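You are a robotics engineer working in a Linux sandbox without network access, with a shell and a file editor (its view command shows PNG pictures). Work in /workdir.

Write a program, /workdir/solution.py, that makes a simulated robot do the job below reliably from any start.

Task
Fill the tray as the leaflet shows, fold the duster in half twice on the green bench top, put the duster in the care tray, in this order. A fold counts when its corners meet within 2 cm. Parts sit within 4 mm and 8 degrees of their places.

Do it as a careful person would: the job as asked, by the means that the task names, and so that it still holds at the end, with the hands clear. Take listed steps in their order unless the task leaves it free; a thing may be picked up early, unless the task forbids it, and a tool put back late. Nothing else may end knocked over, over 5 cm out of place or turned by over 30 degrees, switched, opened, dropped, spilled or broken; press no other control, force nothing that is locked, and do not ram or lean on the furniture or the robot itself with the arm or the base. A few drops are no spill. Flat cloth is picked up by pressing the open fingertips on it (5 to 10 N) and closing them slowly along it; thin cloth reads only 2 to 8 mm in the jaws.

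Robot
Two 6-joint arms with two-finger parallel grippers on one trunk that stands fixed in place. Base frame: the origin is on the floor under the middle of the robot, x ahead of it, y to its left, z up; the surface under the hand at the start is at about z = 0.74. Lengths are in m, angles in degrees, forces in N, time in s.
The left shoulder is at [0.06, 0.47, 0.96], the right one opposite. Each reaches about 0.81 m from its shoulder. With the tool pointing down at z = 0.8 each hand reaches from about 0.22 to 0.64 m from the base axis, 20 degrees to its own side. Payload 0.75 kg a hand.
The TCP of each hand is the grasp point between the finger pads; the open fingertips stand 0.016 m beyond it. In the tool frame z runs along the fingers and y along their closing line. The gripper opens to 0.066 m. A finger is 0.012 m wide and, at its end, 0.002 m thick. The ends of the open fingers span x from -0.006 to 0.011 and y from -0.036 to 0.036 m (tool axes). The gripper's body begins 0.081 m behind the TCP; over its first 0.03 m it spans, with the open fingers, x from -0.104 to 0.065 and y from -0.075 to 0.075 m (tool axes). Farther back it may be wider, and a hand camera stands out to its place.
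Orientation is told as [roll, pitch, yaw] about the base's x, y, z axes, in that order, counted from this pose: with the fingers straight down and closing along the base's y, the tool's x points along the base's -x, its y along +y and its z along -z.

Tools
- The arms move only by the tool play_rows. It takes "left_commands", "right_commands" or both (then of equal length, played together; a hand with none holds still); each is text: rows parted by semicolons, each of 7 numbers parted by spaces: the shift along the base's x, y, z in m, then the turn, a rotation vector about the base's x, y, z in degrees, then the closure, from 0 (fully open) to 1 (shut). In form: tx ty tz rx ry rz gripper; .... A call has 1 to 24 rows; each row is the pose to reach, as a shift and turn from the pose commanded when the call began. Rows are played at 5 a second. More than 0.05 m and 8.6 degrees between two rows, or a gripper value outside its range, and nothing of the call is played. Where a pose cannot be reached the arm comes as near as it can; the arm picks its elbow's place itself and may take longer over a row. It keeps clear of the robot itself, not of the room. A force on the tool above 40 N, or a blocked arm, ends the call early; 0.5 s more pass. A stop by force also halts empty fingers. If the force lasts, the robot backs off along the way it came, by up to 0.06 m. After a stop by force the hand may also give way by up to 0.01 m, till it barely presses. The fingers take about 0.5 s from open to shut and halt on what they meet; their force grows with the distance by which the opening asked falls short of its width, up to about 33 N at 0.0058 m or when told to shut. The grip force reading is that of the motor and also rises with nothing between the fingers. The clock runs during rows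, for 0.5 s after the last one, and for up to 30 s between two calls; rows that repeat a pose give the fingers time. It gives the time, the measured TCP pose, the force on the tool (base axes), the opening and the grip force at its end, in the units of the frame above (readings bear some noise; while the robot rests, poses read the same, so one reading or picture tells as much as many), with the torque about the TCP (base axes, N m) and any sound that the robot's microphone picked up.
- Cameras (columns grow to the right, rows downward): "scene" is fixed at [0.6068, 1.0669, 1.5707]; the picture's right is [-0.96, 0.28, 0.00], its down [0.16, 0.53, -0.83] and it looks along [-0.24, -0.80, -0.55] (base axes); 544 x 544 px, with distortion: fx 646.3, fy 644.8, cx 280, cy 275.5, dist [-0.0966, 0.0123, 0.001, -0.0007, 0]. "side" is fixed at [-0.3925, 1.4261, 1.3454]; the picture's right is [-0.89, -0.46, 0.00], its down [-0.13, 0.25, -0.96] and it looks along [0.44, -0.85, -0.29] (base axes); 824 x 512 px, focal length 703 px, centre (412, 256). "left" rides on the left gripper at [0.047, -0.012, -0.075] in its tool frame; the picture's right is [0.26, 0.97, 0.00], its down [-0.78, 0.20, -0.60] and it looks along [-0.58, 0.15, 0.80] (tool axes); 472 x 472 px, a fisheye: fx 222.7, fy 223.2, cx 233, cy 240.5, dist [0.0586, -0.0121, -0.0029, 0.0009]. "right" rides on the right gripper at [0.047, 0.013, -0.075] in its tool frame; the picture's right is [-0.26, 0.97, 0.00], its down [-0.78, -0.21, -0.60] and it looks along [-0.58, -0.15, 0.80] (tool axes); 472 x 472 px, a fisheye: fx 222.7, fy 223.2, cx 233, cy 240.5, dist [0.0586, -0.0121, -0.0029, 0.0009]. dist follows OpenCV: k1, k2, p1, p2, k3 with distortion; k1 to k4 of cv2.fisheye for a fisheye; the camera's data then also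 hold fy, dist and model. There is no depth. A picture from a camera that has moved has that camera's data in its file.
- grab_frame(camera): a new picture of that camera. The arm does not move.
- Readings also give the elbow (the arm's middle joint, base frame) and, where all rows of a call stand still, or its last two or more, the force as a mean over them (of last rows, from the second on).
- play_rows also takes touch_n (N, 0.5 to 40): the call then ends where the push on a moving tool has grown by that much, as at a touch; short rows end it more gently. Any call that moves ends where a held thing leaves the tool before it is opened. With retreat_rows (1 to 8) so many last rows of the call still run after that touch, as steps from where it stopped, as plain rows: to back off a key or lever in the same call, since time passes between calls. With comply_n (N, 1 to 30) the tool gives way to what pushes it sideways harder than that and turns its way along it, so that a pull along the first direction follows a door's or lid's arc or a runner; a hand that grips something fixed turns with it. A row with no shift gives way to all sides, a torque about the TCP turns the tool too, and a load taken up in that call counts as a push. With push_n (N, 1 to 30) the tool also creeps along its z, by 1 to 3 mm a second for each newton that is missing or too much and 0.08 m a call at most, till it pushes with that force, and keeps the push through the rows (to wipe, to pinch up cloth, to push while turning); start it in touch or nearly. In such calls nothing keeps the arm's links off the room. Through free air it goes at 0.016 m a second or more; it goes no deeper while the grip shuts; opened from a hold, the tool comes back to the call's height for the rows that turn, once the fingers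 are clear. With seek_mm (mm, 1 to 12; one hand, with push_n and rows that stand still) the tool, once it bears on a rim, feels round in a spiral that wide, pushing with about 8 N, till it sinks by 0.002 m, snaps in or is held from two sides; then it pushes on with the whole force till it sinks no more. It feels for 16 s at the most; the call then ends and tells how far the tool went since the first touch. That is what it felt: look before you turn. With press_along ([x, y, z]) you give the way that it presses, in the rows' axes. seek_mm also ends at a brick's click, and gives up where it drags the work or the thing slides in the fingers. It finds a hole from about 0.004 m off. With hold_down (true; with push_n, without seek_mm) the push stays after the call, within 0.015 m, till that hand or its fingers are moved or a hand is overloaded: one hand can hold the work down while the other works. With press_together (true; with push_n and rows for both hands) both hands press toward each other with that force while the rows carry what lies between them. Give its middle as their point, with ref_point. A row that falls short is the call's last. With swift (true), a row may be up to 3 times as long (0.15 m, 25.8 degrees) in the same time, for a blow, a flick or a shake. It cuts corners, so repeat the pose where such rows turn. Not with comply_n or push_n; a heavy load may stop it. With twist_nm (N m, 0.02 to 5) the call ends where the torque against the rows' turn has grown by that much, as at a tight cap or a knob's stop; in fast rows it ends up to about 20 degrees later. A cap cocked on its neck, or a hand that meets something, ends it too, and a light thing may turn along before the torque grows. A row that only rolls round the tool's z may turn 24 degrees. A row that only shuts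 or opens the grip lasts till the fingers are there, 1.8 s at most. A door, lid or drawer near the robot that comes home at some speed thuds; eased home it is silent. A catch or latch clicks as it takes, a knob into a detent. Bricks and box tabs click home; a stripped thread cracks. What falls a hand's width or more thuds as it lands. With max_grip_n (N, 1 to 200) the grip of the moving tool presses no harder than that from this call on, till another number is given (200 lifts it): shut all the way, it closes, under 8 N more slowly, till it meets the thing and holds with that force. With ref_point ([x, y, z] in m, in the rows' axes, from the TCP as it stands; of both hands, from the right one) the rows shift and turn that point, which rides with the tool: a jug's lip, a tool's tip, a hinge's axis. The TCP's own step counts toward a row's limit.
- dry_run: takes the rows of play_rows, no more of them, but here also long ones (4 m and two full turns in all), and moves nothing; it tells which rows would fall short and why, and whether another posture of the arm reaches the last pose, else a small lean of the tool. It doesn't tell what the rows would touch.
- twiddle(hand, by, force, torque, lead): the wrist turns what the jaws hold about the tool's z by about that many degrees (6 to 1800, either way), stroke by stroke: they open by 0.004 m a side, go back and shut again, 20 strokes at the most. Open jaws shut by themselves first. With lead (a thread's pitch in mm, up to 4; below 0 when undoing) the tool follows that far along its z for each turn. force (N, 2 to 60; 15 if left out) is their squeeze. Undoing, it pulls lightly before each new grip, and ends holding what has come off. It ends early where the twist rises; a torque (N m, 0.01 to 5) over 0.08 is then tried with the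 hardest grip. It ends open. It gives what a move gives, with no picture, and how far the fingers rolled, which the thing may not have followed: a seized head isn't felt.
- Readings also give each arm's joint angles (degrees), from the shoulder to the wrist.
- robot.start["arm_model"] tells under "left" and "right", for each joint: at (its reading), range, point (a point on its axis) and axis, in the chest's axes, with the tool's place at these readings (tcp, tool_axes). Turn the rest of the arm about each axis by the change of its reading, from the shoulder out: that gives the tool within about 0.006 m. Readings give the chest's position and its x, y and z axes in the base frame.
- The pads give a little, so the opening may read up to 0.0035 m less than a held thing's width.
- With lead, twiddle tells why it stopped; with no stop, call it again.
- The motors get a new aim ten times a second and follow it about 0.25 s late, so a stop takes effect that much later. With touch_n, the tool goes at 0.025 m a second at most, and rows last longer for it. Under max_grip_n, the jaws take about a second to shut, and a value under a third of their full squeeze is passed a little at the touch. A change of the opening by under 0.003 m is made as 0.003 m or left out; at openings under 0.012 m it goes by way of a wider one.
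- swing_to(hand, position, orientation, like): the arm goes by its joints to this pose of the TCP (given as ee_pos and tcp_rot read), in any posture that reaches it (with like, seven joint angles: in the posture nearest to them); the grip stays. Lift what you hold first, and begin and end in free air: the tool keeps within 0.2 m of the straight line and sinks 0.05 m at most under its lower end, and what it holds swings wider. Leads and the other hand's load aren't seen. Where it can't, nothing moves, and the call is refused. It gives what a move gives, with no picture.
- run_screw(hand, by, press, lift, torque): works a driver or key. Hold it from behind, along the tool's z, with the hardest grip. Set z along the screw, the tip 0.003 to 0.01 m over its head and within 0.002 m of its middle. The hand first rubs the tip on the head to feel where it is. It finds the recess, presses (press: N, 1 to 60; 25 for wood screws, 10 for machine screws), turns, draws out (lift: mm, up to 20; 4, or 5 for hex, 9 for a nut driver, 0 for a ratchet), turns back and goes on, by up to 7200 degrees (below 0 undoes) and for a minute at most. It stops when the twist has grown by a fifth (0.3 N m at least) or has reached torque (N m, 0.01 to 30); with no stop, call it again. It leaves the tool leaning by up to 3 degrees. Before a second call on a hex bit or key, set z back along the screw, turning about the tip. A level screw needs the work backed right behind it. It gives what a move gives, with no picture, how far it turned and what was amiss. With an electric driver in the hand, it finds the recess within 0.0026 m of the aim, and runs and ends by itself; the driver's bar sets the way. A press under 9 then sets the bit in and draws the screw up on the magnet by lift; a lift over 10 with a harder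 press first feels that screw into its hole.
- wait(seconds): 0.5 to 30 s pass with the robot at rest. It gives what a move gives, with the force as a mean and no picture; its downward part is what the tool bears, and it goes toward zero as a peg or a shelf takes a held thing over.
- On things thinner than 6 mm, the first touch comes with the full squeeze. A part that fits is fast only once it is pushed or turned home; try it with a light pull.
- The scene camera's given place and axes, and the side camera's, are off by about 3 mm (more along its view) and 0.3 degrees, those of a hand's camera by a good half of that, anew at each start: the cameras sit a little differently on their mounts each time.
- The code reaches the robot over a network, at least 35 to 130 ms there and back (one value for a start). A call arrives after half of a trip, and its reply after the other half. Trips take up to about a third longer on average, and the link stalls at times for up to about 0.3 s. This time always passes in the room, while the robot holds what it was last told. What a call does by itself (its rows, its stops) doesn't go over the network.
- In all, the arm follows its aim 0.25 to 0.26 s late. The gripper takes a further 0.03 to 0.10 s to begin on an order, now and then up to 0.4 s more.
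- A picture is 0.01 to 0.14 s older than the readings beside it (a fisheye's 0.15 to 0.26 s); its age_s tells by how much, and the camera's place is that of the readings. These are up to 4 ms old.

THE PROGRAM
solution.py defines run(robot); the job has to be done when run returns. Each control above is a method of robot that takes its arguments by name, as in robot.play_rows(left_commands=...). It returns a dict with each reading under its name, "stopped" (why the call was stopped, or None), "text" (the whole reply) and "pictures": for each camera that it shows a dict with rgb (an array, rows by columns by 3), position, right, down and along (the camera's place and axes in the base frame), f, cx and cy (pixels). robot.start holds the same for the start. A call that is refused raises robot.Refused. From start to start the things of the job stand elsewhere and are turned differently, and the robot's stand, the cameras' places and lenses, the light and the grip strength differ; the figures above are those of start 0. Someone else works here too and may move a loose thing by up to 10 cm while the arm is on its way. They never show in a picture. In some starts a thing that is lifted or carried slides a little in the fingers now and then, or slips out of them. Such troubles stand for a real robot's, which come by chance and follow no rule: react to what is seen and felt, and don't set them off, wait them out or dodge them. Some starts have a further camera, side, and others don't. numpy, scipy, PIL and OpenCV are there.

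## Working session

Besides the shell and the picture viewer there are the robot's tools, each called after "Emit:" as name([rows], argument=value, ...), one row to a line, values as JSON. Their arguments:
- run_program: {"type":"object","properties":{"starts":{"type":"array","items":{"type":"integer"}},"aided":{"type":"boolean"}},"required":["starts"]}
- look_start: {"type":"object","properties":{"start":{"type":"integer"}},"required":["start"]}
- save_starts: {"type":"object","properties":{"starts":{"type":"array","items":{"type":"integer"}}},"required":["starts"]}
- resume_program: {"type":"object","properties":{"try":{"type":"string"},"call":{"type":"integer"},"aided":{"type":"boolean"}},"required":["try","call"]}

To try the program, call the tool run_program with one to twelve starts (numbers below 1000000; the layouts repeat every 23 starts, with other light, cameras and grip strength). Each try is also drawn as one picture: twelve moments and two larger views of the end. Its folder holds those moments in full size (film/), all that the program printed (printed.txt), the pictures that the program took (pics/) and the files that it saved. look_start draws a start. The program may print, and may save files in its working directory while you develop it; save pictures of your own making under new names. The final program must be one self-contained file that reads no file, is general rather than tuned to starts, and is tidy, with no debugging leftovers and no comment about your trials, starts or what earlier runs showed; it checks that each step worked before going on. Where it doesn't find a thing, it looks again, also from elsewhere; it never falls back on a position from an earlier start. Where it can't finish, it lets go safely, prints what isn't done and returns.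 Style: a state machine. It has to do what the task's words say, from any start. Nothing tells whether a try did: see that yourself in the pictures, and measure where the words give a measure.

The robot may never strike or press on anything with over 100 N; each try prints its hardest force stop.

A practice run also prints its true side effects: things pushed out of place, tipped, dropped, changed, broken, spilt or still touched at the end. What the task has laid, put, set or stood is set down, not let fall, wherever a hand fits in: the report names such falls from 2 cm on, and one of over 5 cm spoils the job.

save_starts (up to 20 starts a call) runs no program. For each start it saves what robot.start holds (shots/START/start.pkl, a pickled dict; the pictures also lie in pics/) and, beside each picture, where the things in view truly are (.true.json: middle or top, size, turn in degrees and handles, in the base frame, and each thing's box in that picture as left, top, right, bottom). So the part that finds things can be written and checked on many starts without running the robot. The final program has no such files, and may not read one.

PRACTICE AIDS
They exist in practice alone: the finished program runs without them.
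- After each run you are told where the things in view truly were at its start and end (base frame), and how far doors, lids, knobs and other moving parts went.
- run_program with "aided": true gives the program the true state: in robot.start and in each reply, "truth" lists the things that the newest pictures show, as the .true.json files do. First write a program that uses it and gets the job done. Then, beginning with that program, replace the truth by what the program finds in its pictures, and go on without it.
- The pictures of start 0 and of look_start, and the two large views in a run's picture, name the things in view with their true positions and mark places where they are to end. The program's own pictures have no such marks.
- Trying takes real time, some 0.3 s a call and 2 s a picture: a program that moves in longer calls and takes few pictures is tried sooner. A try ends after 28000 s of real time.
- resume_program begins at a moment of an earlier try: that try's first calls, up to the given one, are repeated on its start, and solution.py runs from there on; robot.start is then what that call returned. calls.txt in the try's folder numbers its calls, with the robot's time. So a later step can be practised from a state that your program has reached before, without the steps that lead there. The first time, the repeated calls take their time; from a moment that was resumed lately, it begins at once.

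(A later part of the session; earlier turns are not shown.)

```bash
cd /workdir && cat src/s2_body.py
```

```text
# ---------------------------------------------------------------- pictures

def sample(image, pixels):
    if not pixels.size:
        return np.zeros(pixels.shape[:-1] + image.shape[2:], image.dtype)
    flat = np.asarray(pixels, np.float32).reshape(len(pixels), -1, 2)
    return cv2.remap(image, flat, None, cv2.INTER_LINEAR).reshape(pixels.shape[:-1] + image.shape[2:])


class Fit:
    """A thing's pose as a picture shows it. root and rest are the picture's evidence: |root @ step - rest| is least."""

    def __init__(self, shape, frame, root, rest, found, share):
        self.shape, self.frame, self.root, self.rest, self.found, self.share = shape, frame, root, rest, found, share
        self.rate = 0.0

    @property
    def pos(self):
        return self.frame[:3, 3]

    def good(self, share=0.55, found=20):
        return self.share >= share and self.found >= found


class Picture:
    """A fisheye picture of a hand camera. Its frame has x to the right, y down and z along the view."""

    def __init__(self, shot, arm):
        self.rgb = shot["rgb"].astype(np.float32)
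        self.focal = np.array([shot["f"], shot["fy"]])
        self.middle = np.array([shot["cx"], shot["cy"]])
        self.bend = np.array(shot["dist"], float)
        axes = Rotation.from_matrix(np.array([shot["right"], shot["down"], shot["along"]]).T).as_matrix()
        self.mount = shifted(inverse(arm.reading) @ pose(shot["position"], axes), arm.camera_shift)
        self.arm, self.reading, self.joints, self.width = arm, arm.reading, arm.joints, arm.width
        self.place(arm.pose)
        self.tones = self.colour_tones()
        self.maps = {}
        self.open = np.zeros(self.rgb.shape[:2], np.uint8)
        cv2.circle(self.open, tuple(self.middle.astype(int)), int(1.15 * self.focal[0]), 1, -1)
        self.open[int(0.88 * len(self.open)):] = self.open[:3] = self.open[:, :3] = self.open[:, -3:] = 0
        self.whole = self.open.copy()
        fingers = Fingers(self.width)
        for points in fingers.both(fingers.WEDGE) + fingers.both(fingers.KNUCKLE):
            self.hide(apply(self.hand, points))
        self.clear = self.open.copy()

    def colour_tones(self):
        logs = np.log(cv2.GaussianBlur(self.rgb, (0, 0), 0.8) + 8)
        tones = np.dstack([logs[..., 0] - logs[..., 1], logs[..., 2] - logs[..., 1], logs[..., 1]])
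        few = tones[::4, ::4].reshape(-1, 3)
        green = few[(few[:, 0] < -0.1) & (few[:, 1] < 0.03) & (few[:, 1] > -0.35) & (few[:, 2] > 4.2)]
        if len(green) > 1500 or (self.arm.bench_tone is None and len(green)):
            self.arm.bench_tone = np.r_[np.median(green[:, :2], axis=0), np.percentile(green[:, 2], 70)].astype(np.float32)
        return tones if self.arm.bench_tone is None else tones - self.arm.bench_tone

    def like(self, colour):
        if colour not in self.maps:
            self.maps[colour] = likeness(self.tones, colour)
        return self.maps[colour]

    def place(self, hand):
        """Takes the picture as made with the TCP at this pose."""
        self.hand = hand
        self.frame = hand @ self.mount
        self.pos = self.frame[:3, 3]

    def stretch(self, angle):
        return np.polyval(np.r_[self.bend[::-1], 1.0], angle * angle)

    def pixels(self, points):
        q = (np.asarray(points) - self.pos) @ self.frame[:3, :3]
        side = np.hypot(q[..., 0], q[..., 1]) + 1e-12
        angle = np.minimum(np.arctan2(side, q[..., 2]), 1.6)
        return q[..., :2] * (angle * self.stretch(angle) / side)[..., None] * self.focal + self.middle

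    def rays(self, pixels):
        m = (np.asarray(pixels, float) - self.middle) / self.focal
        angle = radius = np.linalg.norm(m, axis=-1) + 1e-12
        for _ in range(5):
            angle = radius / self.stretch(angle)
        q = np.concatenate([m * (np.sin(angle) / radius)[..., None], np.cos(angle)[..., None]], axis=-1)
        return q @ self.frame[:3, :3].T

    def ground(self, pixels, height=0.0):
        """Where these pixels' rays are so high above the bench."""
        rays = self.rays(pixels)
        return self.pos + rays * ((BENCH_Z + height - self.pos[2]) / np.minimum(rays[..., 2], -0.05))[..., None]

    def hide(self, points):
        """Leaves out of account what the convex hull of these points covers."""
        way = unit(points - self.pos)
        view = unit(way.mean(axis=0))
        side = unit(np.cross(view, self.frame[:3, 0] + [0, 0, 0.1]))
        flat = way @ np.array([side, np.cross(view, side)]).T / np.maximum(way @ view, 0.05)[:, None]
        hull = points[cv2.convexHull(flat.astype(np.float32), returnPoints=False)[:, 0]]
        outline = hull[:, None] + (np.roll(hull, -1, axis=0) - hull)[:, None] * np.linspace(0, 1, 8)[:, None]
        outline = [self.pixels(outline.reshape(-1, 3)).round().astype(np.int32)]
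        cv2.fillPoly(self.open, outline, 0)
        cv2.polylines(self.open, outline, True, 0, 5)

    def sees(self, points):
        return sample(self.open, self.pixels(np.atleast_2d(points))) > 0

    def match(self, edges, reach, mask):
        """Looks for each edge within reach (px) of where it should be: its pixel, its normal and whether it is there."""
        pixels = self.pixels(edges.points)
        tangent = unit(self.pixels(edges.points + 1e-4 * edges.tangents) - pixels)
        normal = tangent[:, ::-1] * [1, -1]
        normal *= np.sign(((self.pixels(edges.points + 1e-4 * edges.across) - pixels) * normal).sum(1))[:, None]
        steps = np.arange(-reach - 3.5, reach + 3.6, 0.5)
        line = pixels[:, None] + steps[:, None] * normal[:, None]
        profile = sum(sample(self.rgb, line + side * tangent[:, None]) for side in (-1, 0, 1)) / 3
        change = np.linalg.norm(profile[:, 7:-3] - profile[:, 3:-7], axis=2)
        tones, clear, steps = sample(self.tones, line), sample(mask, line) > 0, steps[5:-5]
        before, after = tones[:, :-10], tones[:, 10:]
        known = (edges.after != ANY)[:, None]
        fitting = likeness(before, edges.before[:, None]) * np.where(
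            known, likeness(after, edges.after[:, None]), 1 - 0.8 * likeness(after, edges.before[:, None]))
        peak = (change >= np.roll(change, 1, axis=1)) & (change >= np.roll(change, -1, axis=1))
        score = np.minimum(change, 20 + 0.2 * change) * (0.15 + fitting) * peak * clear[:, 5:-5] * np.exp(-0.5 * (steps / reach) ** 2)
        best = score[:, 2:-2].argmax(axis=1) + 2
        rows, near = np.arange(len(best))[:, None], best[:, None] + np.arange(-2, 3)
        weight = change[rows, near] - change[rows, near].min(axis=1, keepdims=True) + 1e-6
        shift = (weight * steps[near]).sum(axis=1) / weight.sum(axis=1)
        return pixels + shift[:, None] * normal, normal, score[rows[:, 0], best] > 3.5

    def fit(self, shape, guess, spread, reaches=(4, 3, 2), mask=None):
        """Lays the shape's edges on the picture's. spread: how far off the guess may be, in its own axes."""
        mask = self.open if mask is None else mask
        frame, spread = guess, np.array(spread, float)
        prior = np.kron(np.eye(2), guess[:3, :3].T) / spread[:, None]
        for reach in reaches:
            edges = shape.edges(apply(inverse(frame), self.pos))
            edges = edges.only(sample(mask, self.pixels(apply(frame, edges.points))) > 0)
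            if len(edges.points) < 10:
                break
            targets, normals, there = self.match(edges.moved(frame), reach, mask)
            if there.sum() < 8:
                break
            own, targets, normals = edges.points[there], targets[there], normals[there]
            for _ in range(3):
                points = apply(frame, own)
                moved = self.pixels(points + 1e-5 * np.vstack([np.zeros(3), np.eye(3)])[:, None])
                miss = ((targets - moved[0]) * normals).sum(axis=1)
                slope = ((moved[1:] - moved[0]) * normals).sum(axis=2).T / 1e-5
                slope = np.hstack([slope, np.radians(np.cross(points - frame[:3, 3], slope))])
                weight = 1 / np.sqrt(1 + (3 * miss / reach) ** 2) / (0.12 * np.sqrt(len(miss)))
                step = np.linalg.lstsq(np.vstack([slope * weight[:, None], prior]),
                                       np.r_[miss * weight, prior @ offset(frame, guess)], rcond=None)[0]
                frame, miss = nudged(frame, step), miss - slope @ step
        else:
            basis, root = np.linalg.qr(slope * weight[:, None])
            found = int((np.abs(miss) < 1.0).sum())
            return Fit(shape, frame, root, basis.T @ (miss * weight), found, found / len(there))
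        return Fit(shape, guess, np.zeros((6, 6)), np.zeros(6), 0, 0.0)

    def camera_shift(self):
        """How far the camera sits off its stated place, as the open fingers show it; None if they don't."""
        fit = self.fit(Fingers(self.width), self.hand, [0.003] * 3 + [0.01] * 3, (10, 6, 3, 2), self.whole)
        return self.arm.camera_shift - apply(inverse(self.hand), fit.pos) if fit.good(0.75) else None

    def rate(self, shape, frame, shifts, margin):
        """How well the colours on both sides of its edges suit the shape at each of these shifts."""
        edges = shape.edges(apply(inverse(frame), self.pos)).moved(frame)
        edges = edges.only(slice(None, None, len(edges.points) // 60 + 1))
        across = unit(np.cross(edges.tangents, edges.points - self.pos))
        across *= margin * np.sign((across * edges.across).sum(axis=1))[:, None]
        first, second = (self.pixels(edges.points + side * across + shifts[:, None]) for side in (-1, 1))
        before, after = sample(self.tones, first), sample(self.tones, second)
        beyond = np.maximum(likeness(after, COLOUR["bench"]), 0.5 - 0.5 * likeness(after, edges.before))
        suits = likeness(before, edges.before) * np.where(edges.after == ANY, beyond, likeness(after, edges.after))
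        clear = (sample(self.open, first) > 0) & (sample(self.open, second) > 0)
        return (suits * clear).sum(axis=1) / (0.75 * clear.sum(axis=1) + 0.25 * len(across))

    def fit_part(self, part, guess, slack):
        fit = self.fit(part, guess, slack)
        fit.rate = self.rate(part, fit.frame, np.zeros((1, 3)), max(0.0015, 2 * dist(fit.pos, self.pos) / self.focal[0]))[0]
        return fit

    def search(self, part, stances, where, slack):
        """All parts of a kind that the picture shows, best first.

        stances: the poses to try, at x = y = 0; where: tells for points on the bench whether to look there."""
        rows, columns = np.nonzero(((self.like(part.key_colour) > 0.4) & (self.open > 0))[::2, ::2])
        candidates = []
        for stance in stances:
            key = apply(stance, UP * part.key_height)
            seeds = self.ground(np.c_[columns, rows] * 2, key[2] - BENCH_Z)[:, :2] - key[:2]
            seeds = seeds[where(seeds)]
            tiles = np.floor(seeds / 0.05)
            for tile in np.unique(tiles, axis=0):
                some = seeds[(tiles == tile).all(axis=1)]
                low, high = some.min(axis=0) - 0.008, some.max(axis=0) + 0.008
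                frame = shifted(stance, np.r_[(low + high) / 2, 0])
                margin = max(0.002, 2 * dist(frame[:3, 3], self.pos) / self.focal[0])
                grid = np.stack(np.meshgrid(*(np.arange(-h, h, margin) for h in (high - low) / 2), [0.0]), axis=-1).reshape(-1, 3)
                rates = self.rate(part, frame, grid, margin)
                candidates.append((rates.max(), shifted(frame, grid[rates.argmax()])))
        fits = []
        for rate, frame in sorted(candidates, key=lambda c: -c[0])[:8]:
            middle = apply(frame, UP * part.height / 2)
            if rate > 0.7 * part.least and all(dist(middle, apply(f.frame, UP * part.height / 2)) > 1.8 * part.radius for f in fits):
                fit = self.fit_part(part, frame, slack)
                if fit.good(0.45) and fit.rate > part.least:
                    fits.append(fit)
        return sorted(fits, key=lambda f: -f.rate * f.share)

    def scan(self, shape, frames, reach, step):
        """The best rated pose of a large shape, among these frames shifted by up to reach in x and y."""
        grid = np.stack(np.meshgrid(*(np.arange(-r, r + 1e-6, step) for r in reach), [0.0]), axis=-1).reshape(-1, 3)
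        rates = np.array([self.rate(shape, frame, grid, step) for frame in frames])
        which, where = np.unravel_index(rates.argmax(), rates.shape)
        return shifted(frames[which], grid[where])

    def fit_tray(self, guess):
        """The tray, if it is at the guess or was only pushed a little."""
        fit = self.fit(TRAY, guess, [0.005, 0.005, 0.0015, 0.5, 0.5, 2], (8, 5, 3, 2))
        if not fit.good(0.75, 35):
            rough = self.scan(TRAY, [nudged(guess, np.r_[np.zeros(5), yaw]) for yaw in (-3, 0, 3)], (0.024, 0.024), 0.003)
            fit = self.fit(TRAY, rough, [0.005, 0.005, 0.003, 1, 1, 2], (8, 5, 3, 2))
        return fit if fit.good(0.7, 35) else None

    def find_tray(self):
        rows, columns = np.nonzero(((self.like(COLOUR["wood"]) > 0.5) & (self.open > 0))[::4, ::4])
        spots = self.ground(np.c_[columns, rows] * 4, 0.01)
        spots = spots[(spots[:, 0] > 0.25) & (spots[:, 0] < 0.62) & (np.abs(spots[:, 1] - self.pos[1]) < 0.4)]
        if len(spots) < 60:
            return None
        frames = [pose(at(np.median(spots, axis=0)), turn(UP * yaw)) for yaw in range(-24, 25, 6)]
        rough = self.scan(TRAY, frames, (0.14, 0.14), 0.014)
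        rough = self.scan(TRAY, [nudged(rough, np.r_[np.zeros(5), yaw]) for yaw in (-4, -2, 0, 2, 4)], (0.018, 0.018), 0.006)
        fit = self.fit(TRAY, rough, [0.01, 0.01, 0.01, 4, 4, 3], (10, 8, 6, 4, 3, 2))
        return fit if fit.good(0.6, 50) else None

    def find_bench_edge(self):
        frames = [pose(at((0.25, self.pos[1])), turn(UP * yaw)) for yaw in range(-12, 13, 2)]
        fit = self.fit(BENCH, self.scan(BENCH, frames, (0.12, 0), 0.005), [0.01, 1e-4, 1e-4, 0.01, 0.01, 3], (6, 4, 2))
        return fit if fit.good(0.6, 30) else None


# ---------------------------------------------------------------- calibration

class Mark:
    """A thing at rest on the bench."""

    def __init__(self, shape, frame):
        self.shape = shape
        self.frame = pose(at(frame[:3, 3]), turn(UP * heading(frame[:3, 0])))
        self.first = self.frame
        self.quality = 0.0

    @property
    def pos(self):
        return self.frame[:3, 3]


class Atlas:
    """Fits the arms' models and the things' places together, so that all pictures of resting things agree."""

    JITTER = np.array([0.0007] * 3 + [0.15] * 3)     # what the arms' models leave unexplained
    GATE = 30

    def __init__(self, arms):
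        self.arms = arms
        self.terms = len(Arm.SPREAD)
        self.marks, self.views = [], []
        self.doubt = np.diag(np.tile(Arm.SPREAD, 2) ** 2)

    def hand(self, view):
        correction, slope = view["arm"].correction(view["joints"])
        return correction @ view["reading"], slope

    def evidence(self, view, sightings):
        """For each sighting: its misses, and their slopes by all unknowns and by the hand's pose."""
        hand, by_terms = self.hand(view)
        camera = hand @ view["mount"]
        first = self.terms * self.arms.index(view["arm"])
        for mark, seen, root, rest in sightings:
            seen, root = camera @ seen, root @ np.kron(np.eye(2), camera[:3, :3].T)
            by_hand = -root.copy()
            by_hand[:, 3:] -= root[:, :3] @ np.radians(np.cross(np.eye(3), seen[:3, 3] - hand[:3, 3])).T
            slope = np.zeros((6, len(self.doubt)))
            slope[:, first:first + self.terms] = by_hand @ by_terms
            place = 2 * self.terms + 3 * self.marks.index(mark)
            slope[:, place:place + 3] = root[:, [0, 1, 5]]
            yield root @ offset(seen, mark.frame) - rest, slope, by_hand * self.JITTER

    def solve(self, rounds):
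        for _ in range(rounds):
            loose = [[0.1, 0.1, 0.01 if isinstance(mark.shape, Round) else 10] for mark in self.marks]
            spread = np.concatenate([Arm.SPREAD] * 2 + loose)
            state = np.concatenate([arm.errors for arm in self.arms] + [offset(m.first, m.frame)[[0, 1, 5]] for m in self.marks])
            normal, pull = np.diag(1 / spread ** 2), -state / spread ** 2
            for view in self.views:
                if view["sightings"]:
                    miss, slope, jitter = (np.concatenate(c) for c in zip(*self.evidence(view, view["sightings"])))
                    weight = np.linalg.inv(np.diag(np.repeat(view["distrust"], 6)) + jitter @ jitter.T)
                    normal, pull = normal + slope.T @ weight @ slope, pull - slope.T @ weight @ miss
                    view["last"] = miss, slope, weight
            self.doubt = np.linalg.inv(normal)
            step = self.doubt @ pull
            for view in self.views:
                if view["sightings"]:
                    miss, slope, weight = view["last"]
                    left = (weight @ (miss + slope @ step)).reshape(-1, 6) * np.array(view["distrust"])[:, None]
                    view["distrust"] = list(1 + (left ** 2).sum(axis=1) / 6)
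            for i, arm in enumerate(self.arms):
                arm.errors = arm.errors + step[i * self.terms:(i + 1) * self.terms]
            for mark, (x, y, yaw) in zip(self.marks, step[2 * self.terms:].reshape(-1, 3)):
                mark.frame = nudged(mark.frame, np.array([x, y, 0, 0, 0, yaw]))

    def surprise(self, view, sighting):
        miss, slope, jitter = next(self.evidence(view, [sighting]))
        return miss @ np.linalg.solve(np.eye(6) + jitter @ jitter.T + slope @ self.doubt @ slope.T, miss)

    def add(self, picture, fits, known):
        """Takes in a picture's fits and gives the mark of each: one of the known ones, or a new one.

        The picture and the fits are moved to where the models now put them."""
        view = dict(arm=picture.arm, joints=picture.joints, reading=picture.reading, mount=picture.mount, sightings=[], distrust=[])
        self.views.append(view)
        to_camera, axes = inverse(picture.frame), np.kron(np.eye(2), picture.frame[:3, :3])
        marks = {}
        for batch in ([f for f in fits if f.shape is not STICK], [f for f in fits if f.shape is STICK]):
            for fit in batch:
                seen = (to_camera @ fit.frame, fit.root @ axes, fit.rest)
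                rated = [(self.surprise(view, (m, *seen)), m) for m in known if m.shape is fit.shape and m not in marks.values()]
                surprise, mark = min(rated, key=lambda r: r[0], default=(np.inf, None))
                if surprise > self.GATE:
                    mark = Mark(fit.shape, self.hand(view)[0] @ picture.mount @ seen[0])
                    self.marks.append(mark)
                    self.doubt = np.pad(self.doubt, (0, 3))
                mark.quality, marks[fit] = max(mark.quality, fit.rate * fit.share), mark
                view["sightings"].append((mark, *seen))
                view["distrust"].append(1.0)
            if batch:
                self.solve(3 if len(self.views) < 12 else 1)
        picture.place(self.hand(view)[0])
        for fit in fits:
            fit.frame = picture.frame @ to_camera @ fit.frame
        return [marks[fit] for fit in fits]


# ---------------------------------------------------------------- motion

class Body:
    """Moves both arms. All poses are true ones, as far as the arms' models know them."""

    def __init__(self, robot):
        self.robot = robot
        self.left, self.right = Arm("left", robot.start), Arm("right", robot.start)
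        self.arms = (self.left, self.right)

    def call(self, control, **arguments):
        try:
            reply = getattr(self.robot, control)(**arguments)
        except self.robot.Refused as refusal:
            raise Setback(f"{control} was refused: {refusal}")
        if "left_ee_pos" in reply:
            for arm in self.arms:
                arm.read(reply)
        return reply

    def picture(self, arm):
        return Picture(self.call("grab_frame", camera=arm.side)["pictures"][arm.side], arm)

    def play(self, rows, **options):
        """Plays rows of (read pose, opening) for each arm; tells why they ended early, if they did."""
        origin = {arm: arm.reading for arm in rows}
        for first in range(0, len(next(iter(rows.values()))), 24):
            commands = {}
            for arm, steps in rows.items():
                steps = steps[first:first + 24]
                numbers = [np.r_[offset(origin[arm], frame), np.clip(1 - width / FULL_OPEN, 0, 1)] for frame, width in steps]
                commands[arm.side + "_commands"] = ";".join(" ".join(f"{x:.5f}" for x in row) for row in numbers)
                origin[arm], arm.aim_width = steps[-1]
            reply = self.call("play_rows", **commands, **options)
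            short = [f"{key}: {why}" for key, why in reply.items() if "out of reach" in key]
            if reply["stopped"] or short:
                return reply["stopped"] or short[0]
        return None

    def move(self, paths, step=0.04, swing=8.0, rest=0, **options):
        """Takes each arm through its waypoints, all in step. A waypoint is a pose, or a pose and an opening."""
        legs = {}
        for arm, waypoints in paths.items():
            joints, width, legs[arm] = arm.joints, arm.aim_width, [(arm.reading, arm.aim_width)]
            for waypoint in waypoints:
                target, width = waypoint if isinstance(waypoint, tuple) else (waypoint, width)
                frame, joints = arm.as_read(target, joints)
                legs[arm].append((frame, width))
        rows = {arm: [] for arm in paths}
        for i in range(len(next(iter(paths.values())))):
            steps = {arm: offset(legs[arm][i][0], legs[arm][i + 1][0]) for arm in paths}
            count = int(max(max(dist(s[:3], 0) / step, dist(s[3:], 0) / swing) for s in steps.values())) + 1
            for arm in paths:
                (frame, width), last_width = legs[arm][i], legs[arm][i + 1][1]
                for share in np.arange(1, count + 1) / count:
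                    rows[arm].append((nudged(frame, share * steps[arm]), width + share * (last_width - width)))
        return self.play({arm: steps + steps[-1:] * rest for arm, steps in rows.items()}, **options)

    def go(self, paths, **options):
        """A move that has to come to its end."""
        stop = self.move(paths, **options)
        if stop:
            raise Setback(stop)

    def shift(self, steps, **options):
        """Plays steps as they are, counted from the present command."""
        return self.play({arm: [(nudged(arm.reading, np.r_[step, 0, 0, 0][:6]), arm.aim_width) for step in rows]
                          for arm, rows in steps.items()}, **options)

    def grip(self, widths, rest=1, **options):
        return self.play({arm: [(arm.reading, width)] * (1 + rest) for arm, width in widths.items()}, **options)

    def travel(self, arm, target, width=FULL_OPEN, level=0.145):
        """Takes an empty hand up, across and down."""
        self.go({arm: [raised(arm.pose, level), (raised(target, level), width), target]}, rest=1)

    def park(self, arm):
        """Takes a hand out of the other one's way."""
        side = np.sign(arm.shoulder[1])
        place = tool(at((0.33, 0.47 * side), 0.24))
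        if dist(arm.pos, place[:3, 3]) > 0.05:
            self.travel(arm, place)

    def other(self, arm):
        return self.left if arm is self.right else self.right

    def can_reach(self, arm, target):
        step = offset(arm.reading, arm.as_read(target, arm.joints)[0])
        row = " ".join(f"{x:.5f}" for x in np.r_[step, 1 - arm.aim_width / FULL_OPEN])
        return "every row is in reach" in self.call("dry_run", **{arm.side + "_commands": row})

    def come_down(self, arm, target, within=0.0008, tries=6):
        """Comes to the target from above, and again till it is hit.

        Friction leaves the same rest each time if every joint comes from the same side."""
        out = along(arm.azimuth(arm.pos))
        aside = np.r_[0.006 * out + 0.006 * np.cross(UP, out), -2.5 * out + 3 * UP]
        for attempt in range(tries):
            miss = offset(arm.pose, target)
            if attempt and dist(miss[:2], 0) < within + 0.0001 * attempt and abs(miss[2]) < 0.0025:
                break
            miss = offset(arm.reading, arm.as_read(target, arm.joints)[0]) * (0.8 if attempt > 1 else 1)
            course = [(0.6, 0.024), (1, 0.036), (1, 0.036), (0.6, 0.03), (0.25, 0.024), (0, 0.018), (0, 0.012), (0, 0.008), (0, 0.004), (0, 0)]
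            first = max(1, int(np.ceil(max(dist(miss[:3], 0) / 0.02, dist(miss[3:], 0) / 4))))
            rows = [np.r_[0, 0, rise, 0, 0, 0] + aside * share + miss for share, rise in course]
            stop = self.shift({arm: [rows[0] * (i + 1) / first for i in range(first)] + rows[1:]})
            if stop:
                raise Setback(stop)
```

```bash
cd /workdir && cat src/s3_site.py src/s3b_outline.py src/s4b_handling.py
```

```text
# ---------------------------------------------------------------- the bench

class Load:
    """A part in a hand: its frame is in the tool's, with y along the closing line."""

    def __init__(self, arm, part, frame):
        self.arm, self.part, self.frame = arm, part, frame

    @property
    def pose(self):
        return self.arm.pose @ self.frame

    @property
    def gripped(self):
        return self.arm.width > self.part.radius

    def hand_for(self, frame):
        return frame @ inverse(self.frame)


class Site:
    """What the hand cameras have shown of the bench."""

    CELLS = np.stack(np.meshgrid(np.arange(0.2, 0.8, 0.01), np.arange(-0.8, 0.66, 0.01)), axis=-1).reshape(-1, 2)
    CLOTH_HEIGHT = 0.065

    def __init__(self, body):
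        self.body, self.atlas = body, Atlas(body.arms)
        self.bare = np.zeros(len(self.CELLS), bool)
        self.yellow = np.zeros(len(self.CELLS), bool)
        self.parts = []           # the marks of the parts that are still on the bench
        self.tray = self.edge = None
        self.tray_touched = False
        self.tray_seen = None     # the tray's frame in the last picture
        self.filled = 0           # how many of the leaflet's steps are done
        self.load = None

    def look(self, arm, hunt=False):
        """Takes a picture and notes what it shows; gives it and the marks of the parts in it."""
        picture = self.body.picture(arm)
        if self.load and self.load.arm is arm:
            self.see_load(picture)
        tray = self.see_tray(picture, hunt)
        fits = self.see_parts(picture)
        edge = picture.find_bench_edge() if picture.pos[0] < 0.45 else None
        known = self.parts + [m for m in (self.edge, None if self.tray_touched else self.tray) if m]
        everything = fits + [fit for fit in (tray, edge) if fit]
        marks = dict(zip(everything, self.atlas.add(picture, everything, known)))
        self.tray_seen = tray and tray.frame
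        if tray:
            self.tray, self.tray_touched = marks[tray], False
        if edge:
            self.edge = marks[edge]
        seen = [marks[fit] for fit in fits]
        self.parts = seen + [m for m in self.parts if m not in seen and not self.is_gone(m, picture, seen)]
        self.see_ground(picture)
        return picture, seen

    def see_load(self, picture):
        load = self.load
        guess = picture.hand @ load.frame
        fit = picture.fit(load.part, guess, [0.002, 0.0005, 0.002, 0.6, 2, 0.01], (5, 3, 2))
        if not fit.good(0.7):
            slid = [nudged(guess, np.r_[-drop * UP, 0, 0, 0]) @ pose(UP * load.part.grip, turn([0, lean, 0])) @ pose(-UP * load.part.grip)
                    for drop in (0, 0.006, 0.012) for lean in (-16, -8, 0, 8, 16)]
            others = [picture.fit(load.part, frame, [0.004, 0.0005, 0.004, 0.6, 6, 0.01], (10, 7, 5, 3, 2)) for frame in slid]
            fit = max([fit] + others, key=lambda f: f.share)
        if fit.good():
            load.frame = inverse(picture.hand) @ fit.frame
        picture.hide(apply(picture.hand @ load.frame, load.part.hull()))

    def see_tray(self, picture, hunt):
        fit = None
        if self.tray and dist(self.tray.pos[:2], picture.pos[:2]) < 0.3:
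            shown = picture.open.copy()
            for step in range(self.filled):
                picture.hide(apply(self.tray.frame @ TRAY.seat(step), TRAY.POCKETS[step][0].hull()))
            fit = picture.fit_tray(self.tray.frame)
            picture.open = shown
        return fit or (picture.find_tray() if hunt else None)

    def see_parts(self, picture):
        def where(points):
            near = np.linalg.norm(points - picture.pos[:2], axis=1) < min(0.3, 1.5 * (picture.pos[2] - BENCH_Z))
            return near & (points[:, 0] > 0.2) & (points[:, 0] < 0.7) & (self.from_tray(points) > 0.005)

        wanted = [pocket[0] for pocket in TRAY.POCKETS[self.filled + bool(self.load):]]
        slack = [0.004, 0.004, 0.004, 3, 3, 0.01]
        found = [fit for part in PARTS if part in wanted for fit in picture.search(part, [pose(at((0, 0)))], where, slack)
                 if fit.good(0.65 if part is CORK else 0.6)]
        again = [picture.fit_part(m.shape, m.frame, slack) for m in self.parts if where(m.pos[None, :2])[0]]
        found = [fit for fit in found + [f for f in again if f.good(0.65) and f.rate > 0.35] if tilt(fit.frame) < 12]
        fits = []
        for fit in sorted(found, key=lambda f: -f.rate * f.share):
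            apart = all(dist(fit.pos, f.pos) > 0.8 * (fit.shape.radius + f.shape.radius) for f in fits)
            if apart and sum(f.shape is fit.shape for f in fits) < wanted.count(fit.shape):
                fits.append(fit)
        return fits

    def is_gone(self, mark, picture, seen):
        if any(dist(mark.pos, m.pos) < mark.shape.radius + m.shape.radius + 0.005 for m in seen):
            return True
        axis = apply(mark.frame, UP * np.linspace(0.2, 0.9, 4)[:, None] * mark.shape.height)
        green = sample(picture.like(COLOUR["bench"]), picture.pixels(axis)) > 0.6
        return dist(mark.pos[:2], picture.pos[:2]) < 0.2 and picture.sees(axis).all() and green.all()

    def see_ground(self, picture):
        for mark in self.parts:
            picture.hide(apply(mark.frame, mark.shape.hull()))
        points = np.c_[self.CELLS, np.full(len(self.CELLS), BENCH_Z)]
        slant = np.linalg.norm(self.CELLS - picture.pos[:2], axis=1) / (picture.pos[2] - BENCH_Z)
        shown, pixels = picture.sees(points), picture.pixels(points)
        bare, yellow = (sample(picture.like(COLOUR[name]), pixels) > 0.4 for name in ("bench", "cloth"))
        steep = shown & (slant < 0.7)
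        self.bare[steep], self.yellow[steep] = bare[steep], yellow[steep]
        self.bare |= shown & bare & (slant < 1.5)
        self.yellow &= ~self.bare & (self.from_tray(self.CELLS) > 0.01)

    def from_tray(self, points):
        """How far these points (x, y) lie outside the tray."""
        if not self.tray:
            return np.ones(len(points))
        local = (points - self.tray.pos[:2]) @ self.tray.frame[:2, :2]
        return (np.abs(local) - TRAY.HALF).max(axis=1)

    def obstacles(self, but=None):
        """Rows of x, y, radius and height."""
        parts = [[*m.pos[:2], m.shape.radius, m.shape.height] for m in self.parts if m is not but]
        cloth = [[*cell, -0.01, self.CLOTH_HEIGHT] for cell in self.CELLS[self.yellow]]
        tray = [[*cell, 0.005, TRAY.HEIGHT] for cell in self.CELLS[np.abs(self.from_tray(self.CELLS) + 0.005) < 0.006]]
        return np.array(parts + cloth + tray + [[9, 9, 0, 0]])


# ---------------------------------------------------------------- the duster as it lies

SIDE = 0.288                      # the duster's side


class Tip:
    """A point of the outline that may be one of the duster's corners."""

    def __init__(self, ring, index):
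        around = np.roll(ring, -index, axis=0)
        self.pos = at(around[0])
        self.angles = [wrap(heading(around[-n] - around[0]) - heading(around[n] - around[0]) - 180) + 180 for n in (6, 12, 25)]
        self.inward = heading(unit(around[15] - around[0]) + unit(around[-15] - around[0]))
        self.bent = sum(from_line(side, side[0], side[-1]).max() for side in (around[3:30], around[-30:-3]))
        near, middle, _ = self.angles
        self.odds = np.exp(-(max(near - 105, 0) / 25) ** 2 - (max(middle - 97, 0) / 20) ** 2) / (1 + (self.bent / 0.012) ** 2)


class Outline:
    """The duster's outline, put together from pictures. Its ring runs anticlockwise."""

    STEP, FIRST = 0.002, np.array([0.14, -0.7])
    GRID = np.stack(np.meshgrid(np.arange(0.14, 0.82, STEP), np.arange(-0.7, 0.66, STEP), [BENCH_Z + 0.002]), axis=-1)[:, :, 0]

    def __init__(self, pictures, floor=0.0):
        sums, weights = np.zeros(self.GRID.shape), np.full(self.GRID.shape[:2], 1e-9)
        for picture in pictures:
            pixels = picture.pixels(self.GRID + UP * floor)
            weight = sample(picture.open, pixels) * (0.3 / np.linalg.norm(self.GRID - picture.pos, axis=2)) ** 6
            likes = np.dstack([picture.like(COLOUR[name]) for name in ("cloth", "bench", "wood")])
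            sums, weights = sums + weight[..., None] * sample(likes, pixels), weights + weight
        cloth, bench, wood = np.moveaxis(sums, 2, 0) / weights
        votes = cloth - np.maximum(np.maximum(bench, wood), 0.25)
        self.known = weights > 0.01
        self.bare = self.known & (bench > 0.4)
        mask = np.uint8((votes > 0) & self.known)
        contours, _ = cv2.findContours(cv2.morphologyEx(mask, cv2.MORPH_CLOSE, np.ones((3, 3))), cv2.RETR_EXTERNAL, cv2.CHAIN_APPROX_NONE)
        contour = max(contours, key=cv2.contourArea, default=np.zeros((1, 1, 2), np.int32))
        self.area = cv2.contourArea(contour) * self.STEP ** 2
        self.found = self.area > 0.006
        if self.found:
            self.mask = cv2.drawContours(0 * mask, [contour], 0, 1, -1)
            self.middle = at(self.GRID[self.mask > 0].mean(axis=0))
            self.unseen = self.GRID[(cv2.dilate(self.mask, np.ones((5, 5))) > 0) & ~self.known]
            self.ring = self.trace(contour[:, 0] if cv2.contourArea(contour, True) > 0 else contour[::-1, 0], votes)
            self.corners, self.stray = self.quad()

    def trace(self, cells, votes):
        """Evenly spaced points along the line where the votes change sign."""
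        votes = cv2.GaussianBlur(votes.astype(np.float32), (0, 0), 0.7)
        field, points = np.dstack([votes, *np.gradient(votes)[::-1]]), cells.astype(float)
        for _ in range(2):
            vote, slope = np.split(sample(field, points), [1], axis=1)
            points -= np.clip(vote * slope / ((slope ** 2).sum(axis=1, keepdims=True) + 0.01), -0.6, 0.6)
        points = sum(np.roll(points, n, axis=0) for n in (-1, 0, 0, 1)) / 4 * self.STEP + self.FIRST
        run = np.cumsum(np.linalg.norm(points - np.roll(points, 1, axis=0), axis=1))
        return np.stack([np.interp(np.arange(0, run[-1], self.STEP), run, c, period=run[-1]) for c in points.T], axis=1)

    def front(self):
        """The x of the bench's front edge, if the pictures show it."""
        first = self.bare.argmax(axis=1)
        shown = (first > 5) & self.known[np.arange(len(first)), first - 5] & (np.abs(self.GRID[:, 0, 1] - 0.1) < 0.3)
        return float(np.median(self.GRID[0, first[shown], 0])) if shown.sum() > 40 else None

    def tips(self):
        ahead, behind = (np.roll(self.ring, n, axis=0) - self.ring for n in (-8, 8))
        sharp = (unit(ahead) * unit(behind)).sum(axis=1) - 2 * (ahead[:, 0] * behind[:, 1] < ahead[:, 1] * behind[:, 0])
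        peak = sharp >= np.max([np.roll(sharp, n) for n in range(-10, 11)], axis=0)
        return [Tip(self.ring, i) for i in np.flatnonzero(peak & (sharp > -0.87))]

    def quad(self):
        """Four corners that span the outline, anticlockwise, and how far the outline strays from their sides."""
        corners = cv2.boxPoints(cv2.minAreaRect(self.ring.astype(np.float32))).astype(float)
        corners = corners[np.argsort([heading(c - self.middle[:2]) for c in corners])]
        for _ in range(3):
            away = np.array([from_line(self.ring, a, b) for a, b in zip(corners, np.roll(corners, -1, axis=0))])
            lines = []
            for i in range(4):
                own = self.ring[away.argmin(axis=0) == i]
                if len(own) < 10:
                    return np.array([at(c) for c in corners]), 1.0
                dx, dy, x, y = cv2.fitLine(own.astype(np.float32), cv2.DIST_L1, 0, 1e-4, 1e-3)[:, 0]
                lines.append(np.cross([x, y, 1], [x + dx, y + dy, 1]))
            meets = np.cross(np.roll(lines, 1, axis=0), lines)
            corners = meets[:, :2] / (meets[:, 2:] + 1e-12)
        return np.array([at(c) for c in corners]), float(away.min(axis=0).max())

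    def side(self, facing):
        """The ends of the side that faces nearest to a heading."""
        ends = zip(self.corners, np.roll(self.corners, -1, axis=0))
        return min(ends, key=lambda side: abs(wrap(heading(side[1] - side[0]) - 90 - facing)))

    def misfit(self, length, breadth):
        """How far the four sides and the diagonals are from those of a rectangle."""
        sides = np.linalg.norm(self.corners - np.roll(self.corners, 1, axis=0), axis=1)
        skew = abs(dist(*self.corners[::2]) - dist(*self.corners[1::2])) / 2
        return max(skew, min(np.abs(np.roll(sides, n) - [length, breadth] * 2).max() for n in (0, 1)))

    def gap(self, point):
        return float(np.linalg.norm(self.ring - point[:2], axis=1).min())

    def measure(self, start, end):
        """A side that should run from start to end: the frame at its true middle, with x along it and y inward."""
        half, frame = dist(start, end) / 2, pose((start + end) / 2, turn(UP * heading(end - start)))
        x, y = ((self.ring - frame[:2, 3]) @ frame[:2, :2]).T
        ends = [x[(np.abs(x - sign * half) < 0.022) & (np.abs(y - 0.027) < 0.015)] for sign in (-1, 1)]
        flanks = [y[(np.abs(x - place) < 0.018) & (np.abs(y) < 0.022)] for place in (0.028 - half, 0, half - 0.028)]
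        if min(map(len, ends + flanks)) < 8:
            return None
        first, middle, last = map(np.median, flanks)
        return frame @ pose([sum(map(np.median, ends)) / 2, middle, 0], turn(UP * heading([2 * half - 0.056, last - first])))

    def corner(self, guess, one, other):
        """The true place of a corner near the guess, from which the sides run in these two directions."""
        axes = np.array([one, other])
        for reach in (0.03, 0.012):
            local = (self.ring - guess[:2]) @ axes[:, :2].T
            facing = (np.roll(local, -2, axis=0) - np.roll(local, 2, axis=0)) ** 2
            sides = [local[(np.abs(local[:, 1 - i] - 0.02) < reach + 0.002) & (np.abs(local[:, i]) < reach) & (facing[:, i] < facing[:, 1 - i]), i] for i in (0, 1)]
            if min(map(len, sides)) < 5:
                return None
            guess = guess + np.array([np.median(side) for side in sides]) @ axes
        return guess


# ---------------------------------------------------------------- hands on cloth

FINGERTIPS = pose([0.0035, 0, TIP])   # the point between the fingers' ends, in the tool's frame
DOWN = [0, 0, -1]


def fingertips(arm):
    return (arm.pose @ FINGERTIPS)[:3, 3]


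def over(spot, yaw, lean=0.0, toward=None):
    """The TCP pose that has the fingertips at this spot."""
    return tool(spot, yaw, lean, toward) @ inverse(FINGERTIPS)


class Handling:
    """The ways in which the fingers work on cloth that lies on the bench."""

    PUSH = 10

    def __init__(self, body):
        self.body = body

    def press(self, hands, opening, push=PUSH):
        """Sets the fingertips on the cloth, both hands at once so that neither drags it from under the other."""
        body = self.body
        body.go({arm: [raised(arm.pose, 0.08), (shifted(hand, UP * 0.06), opening), shifted(hand, UP * 0.03)]
                 for arm, hand in hands.items()}, rest=1)
        for arm, hand in hands.items():
            body.come_down(arm, shifted(hand, UP * 0.016), within=0.0012, tries=4)
        body.shift({arm: [UP * (hand[2, 3] - arm.pos[2]) * share for share in (0.3, 0.6, 0.8, 1)] for arm, hand in hands.items()})
        self.level(hands, push)

    def level(self, arms, push):
        """Rolls each pressing hand till the torque shows that its two fingers share the load."""
        def roll(arm):
            return np.degrees(np.arcsin(arm.pose[2, 1]))

        axes = {arm: unit(np.cross(arm.pose[:3, 1], UP)) for arm in arms}
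        steps = {arm: np.clip(-roll(arm), -8, 8) for arm in arms}
        for _ in range(8):
            self.body.shift({arm: [np.r_[0, 0, 0, axes[arm] * steps[arm]]] * 3 for arm in arms}, push_n=push, press_along=DOWN)
            pressing = {arm: arm.force[2] > push - 3 for arm in arms}
            for arm in arms:
                uneven = -(arm.torque @ axes[arm]) / (max(arm.force[2], 3) * (arm.width / 2 + 0.003))
                side = np.sign(uneven) * (abs(uneven) > 0.4 and pressing[arm] and arm.width > 0.025)
                steps[arm] = -side * np.clip(side * roll(arm), 0.3, 8)
            if all(pressing.values()) and not any(steps.values()):
                break

    def stroke(self, arms, opening, push, drift=None):
        """Takes the fingers slowly to an opening while they press; each hand may drift by some step meanwhile."""
        for _ in range(3):
            count = int(max(abs(opening - arm.width) for arm in arms) / 0.008) + 1
            rows = {arm: [(shifted(arm.reading, share * (drift[arm] if drift else 0)), arm.width + share * (opening - arm.width))
                          for share in np.r_[np.arange(1, count + 1) / count, 1]] for arm in arms}
            if not self.body.play(rows, push_n=push, press_along=DOWN):
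                break
            drift = None

    def pinch(self, hands, opening, push=PUSH):
        self.press(hands, opening, push)
        self.stroke(hands, 0, push)
        self.lift(hands, 0.03)

    def lift(self, arms, height):
        self.body.shift({arm: [UP * h for h in np.linspace(0, height, int(height / 0.02) + 2)[1:]] for arm in arms})

    @staticmethod
    def holds(arm):
        return 0.0005 < arm.width < 0.025

    def carry(self, paths, **options):
        self.body.go(paths, **{"step": 0.02, "rest": 1, **options})
        if not all(self.holds(arm) for arm in paths):
            raise Setback("the duster slipped out of the fingers")

    def stretch(self, most):
        """Draws the hands apart till the cloth between them is taut; gives the span then."""
        left, right = self.body.arms
        for _ in range(12):
            across = fingertips(left) - fingertips(right)
            if dist(across, 0) > most or (right.force - left.force) @ unit(across) > 10:
                break
            step = unit(across) * np.clip((most - dist(across, 0)) / 4, 0.004, 0.02)
            self.body.shift({left: [step / 2, step], right: [-step / 2, -step]})
        return dist(fingertips(left), fingertips(right))

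    def release(self, arms, opening=0.04, away=np.zeros(3)):
        """Opens the fingers and takes them up; on the way they may tip the ridge over that they held."""
        self.body.grip({arm: opening for arm in arms}, rest=2)
        self.body.shift({arm: [UP * h + away * min(h, 0.03) for h in (0.008, 0.016, 0.028, 0.05, 0.08)] for arm in arms})

    def iron(self, anchor, held, arm, start, way):
        """One hand holds the cloth down while the other's shut fingers stroke along it."""
        self.press({anchor: held}, FULL_OPEN)
        self.body.shift({anchor: [np.zeros(3)] * 4}, push_n=16, press_along=DOWN, hold_down=True)
        self.press({arm: start}, 0.004, 5)
        self.body.move({arm: [shifted(arm.pose, way)]}, step=0.01, rest=1, push_n=5, press_along=DOWN)
        self.lift(self.body.arms, 0.06)

    def slide(self, arm, middle, target, turned):
        """Shifts and turns lying cloth under the open fingertips."""
        self.press({arm: over(middle, arm.azimuth(middle) - turned / 2, 24)}, FULL_OPEN)
        goal = nudged(arm.pose, np.r_[(target - fingertips(arm))[:2], 0, 0, 0, turned])
        for _ in range(6):
            miss = offset(arm.pose, goal) * [1, 1, 0, 0, 0, 1]
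            if dist(miss[:2], 0) < 0.012 and abs(miss[5]) < 5:
                break
            share = 1 / max(1, abs(miss[5]) / 45, dist(miss[:2], 0) / 0.12)
            self.body.move({arm: [nudged(arm.pose, miss * share * s) for s in (0.33, 0.67, 1)]}, step=0.012, swing=5, push_n=self.PUSH, press_along=DOWN)
            self.level([arm], self.PUSH)
        self.lift([arm], 0.06)
```

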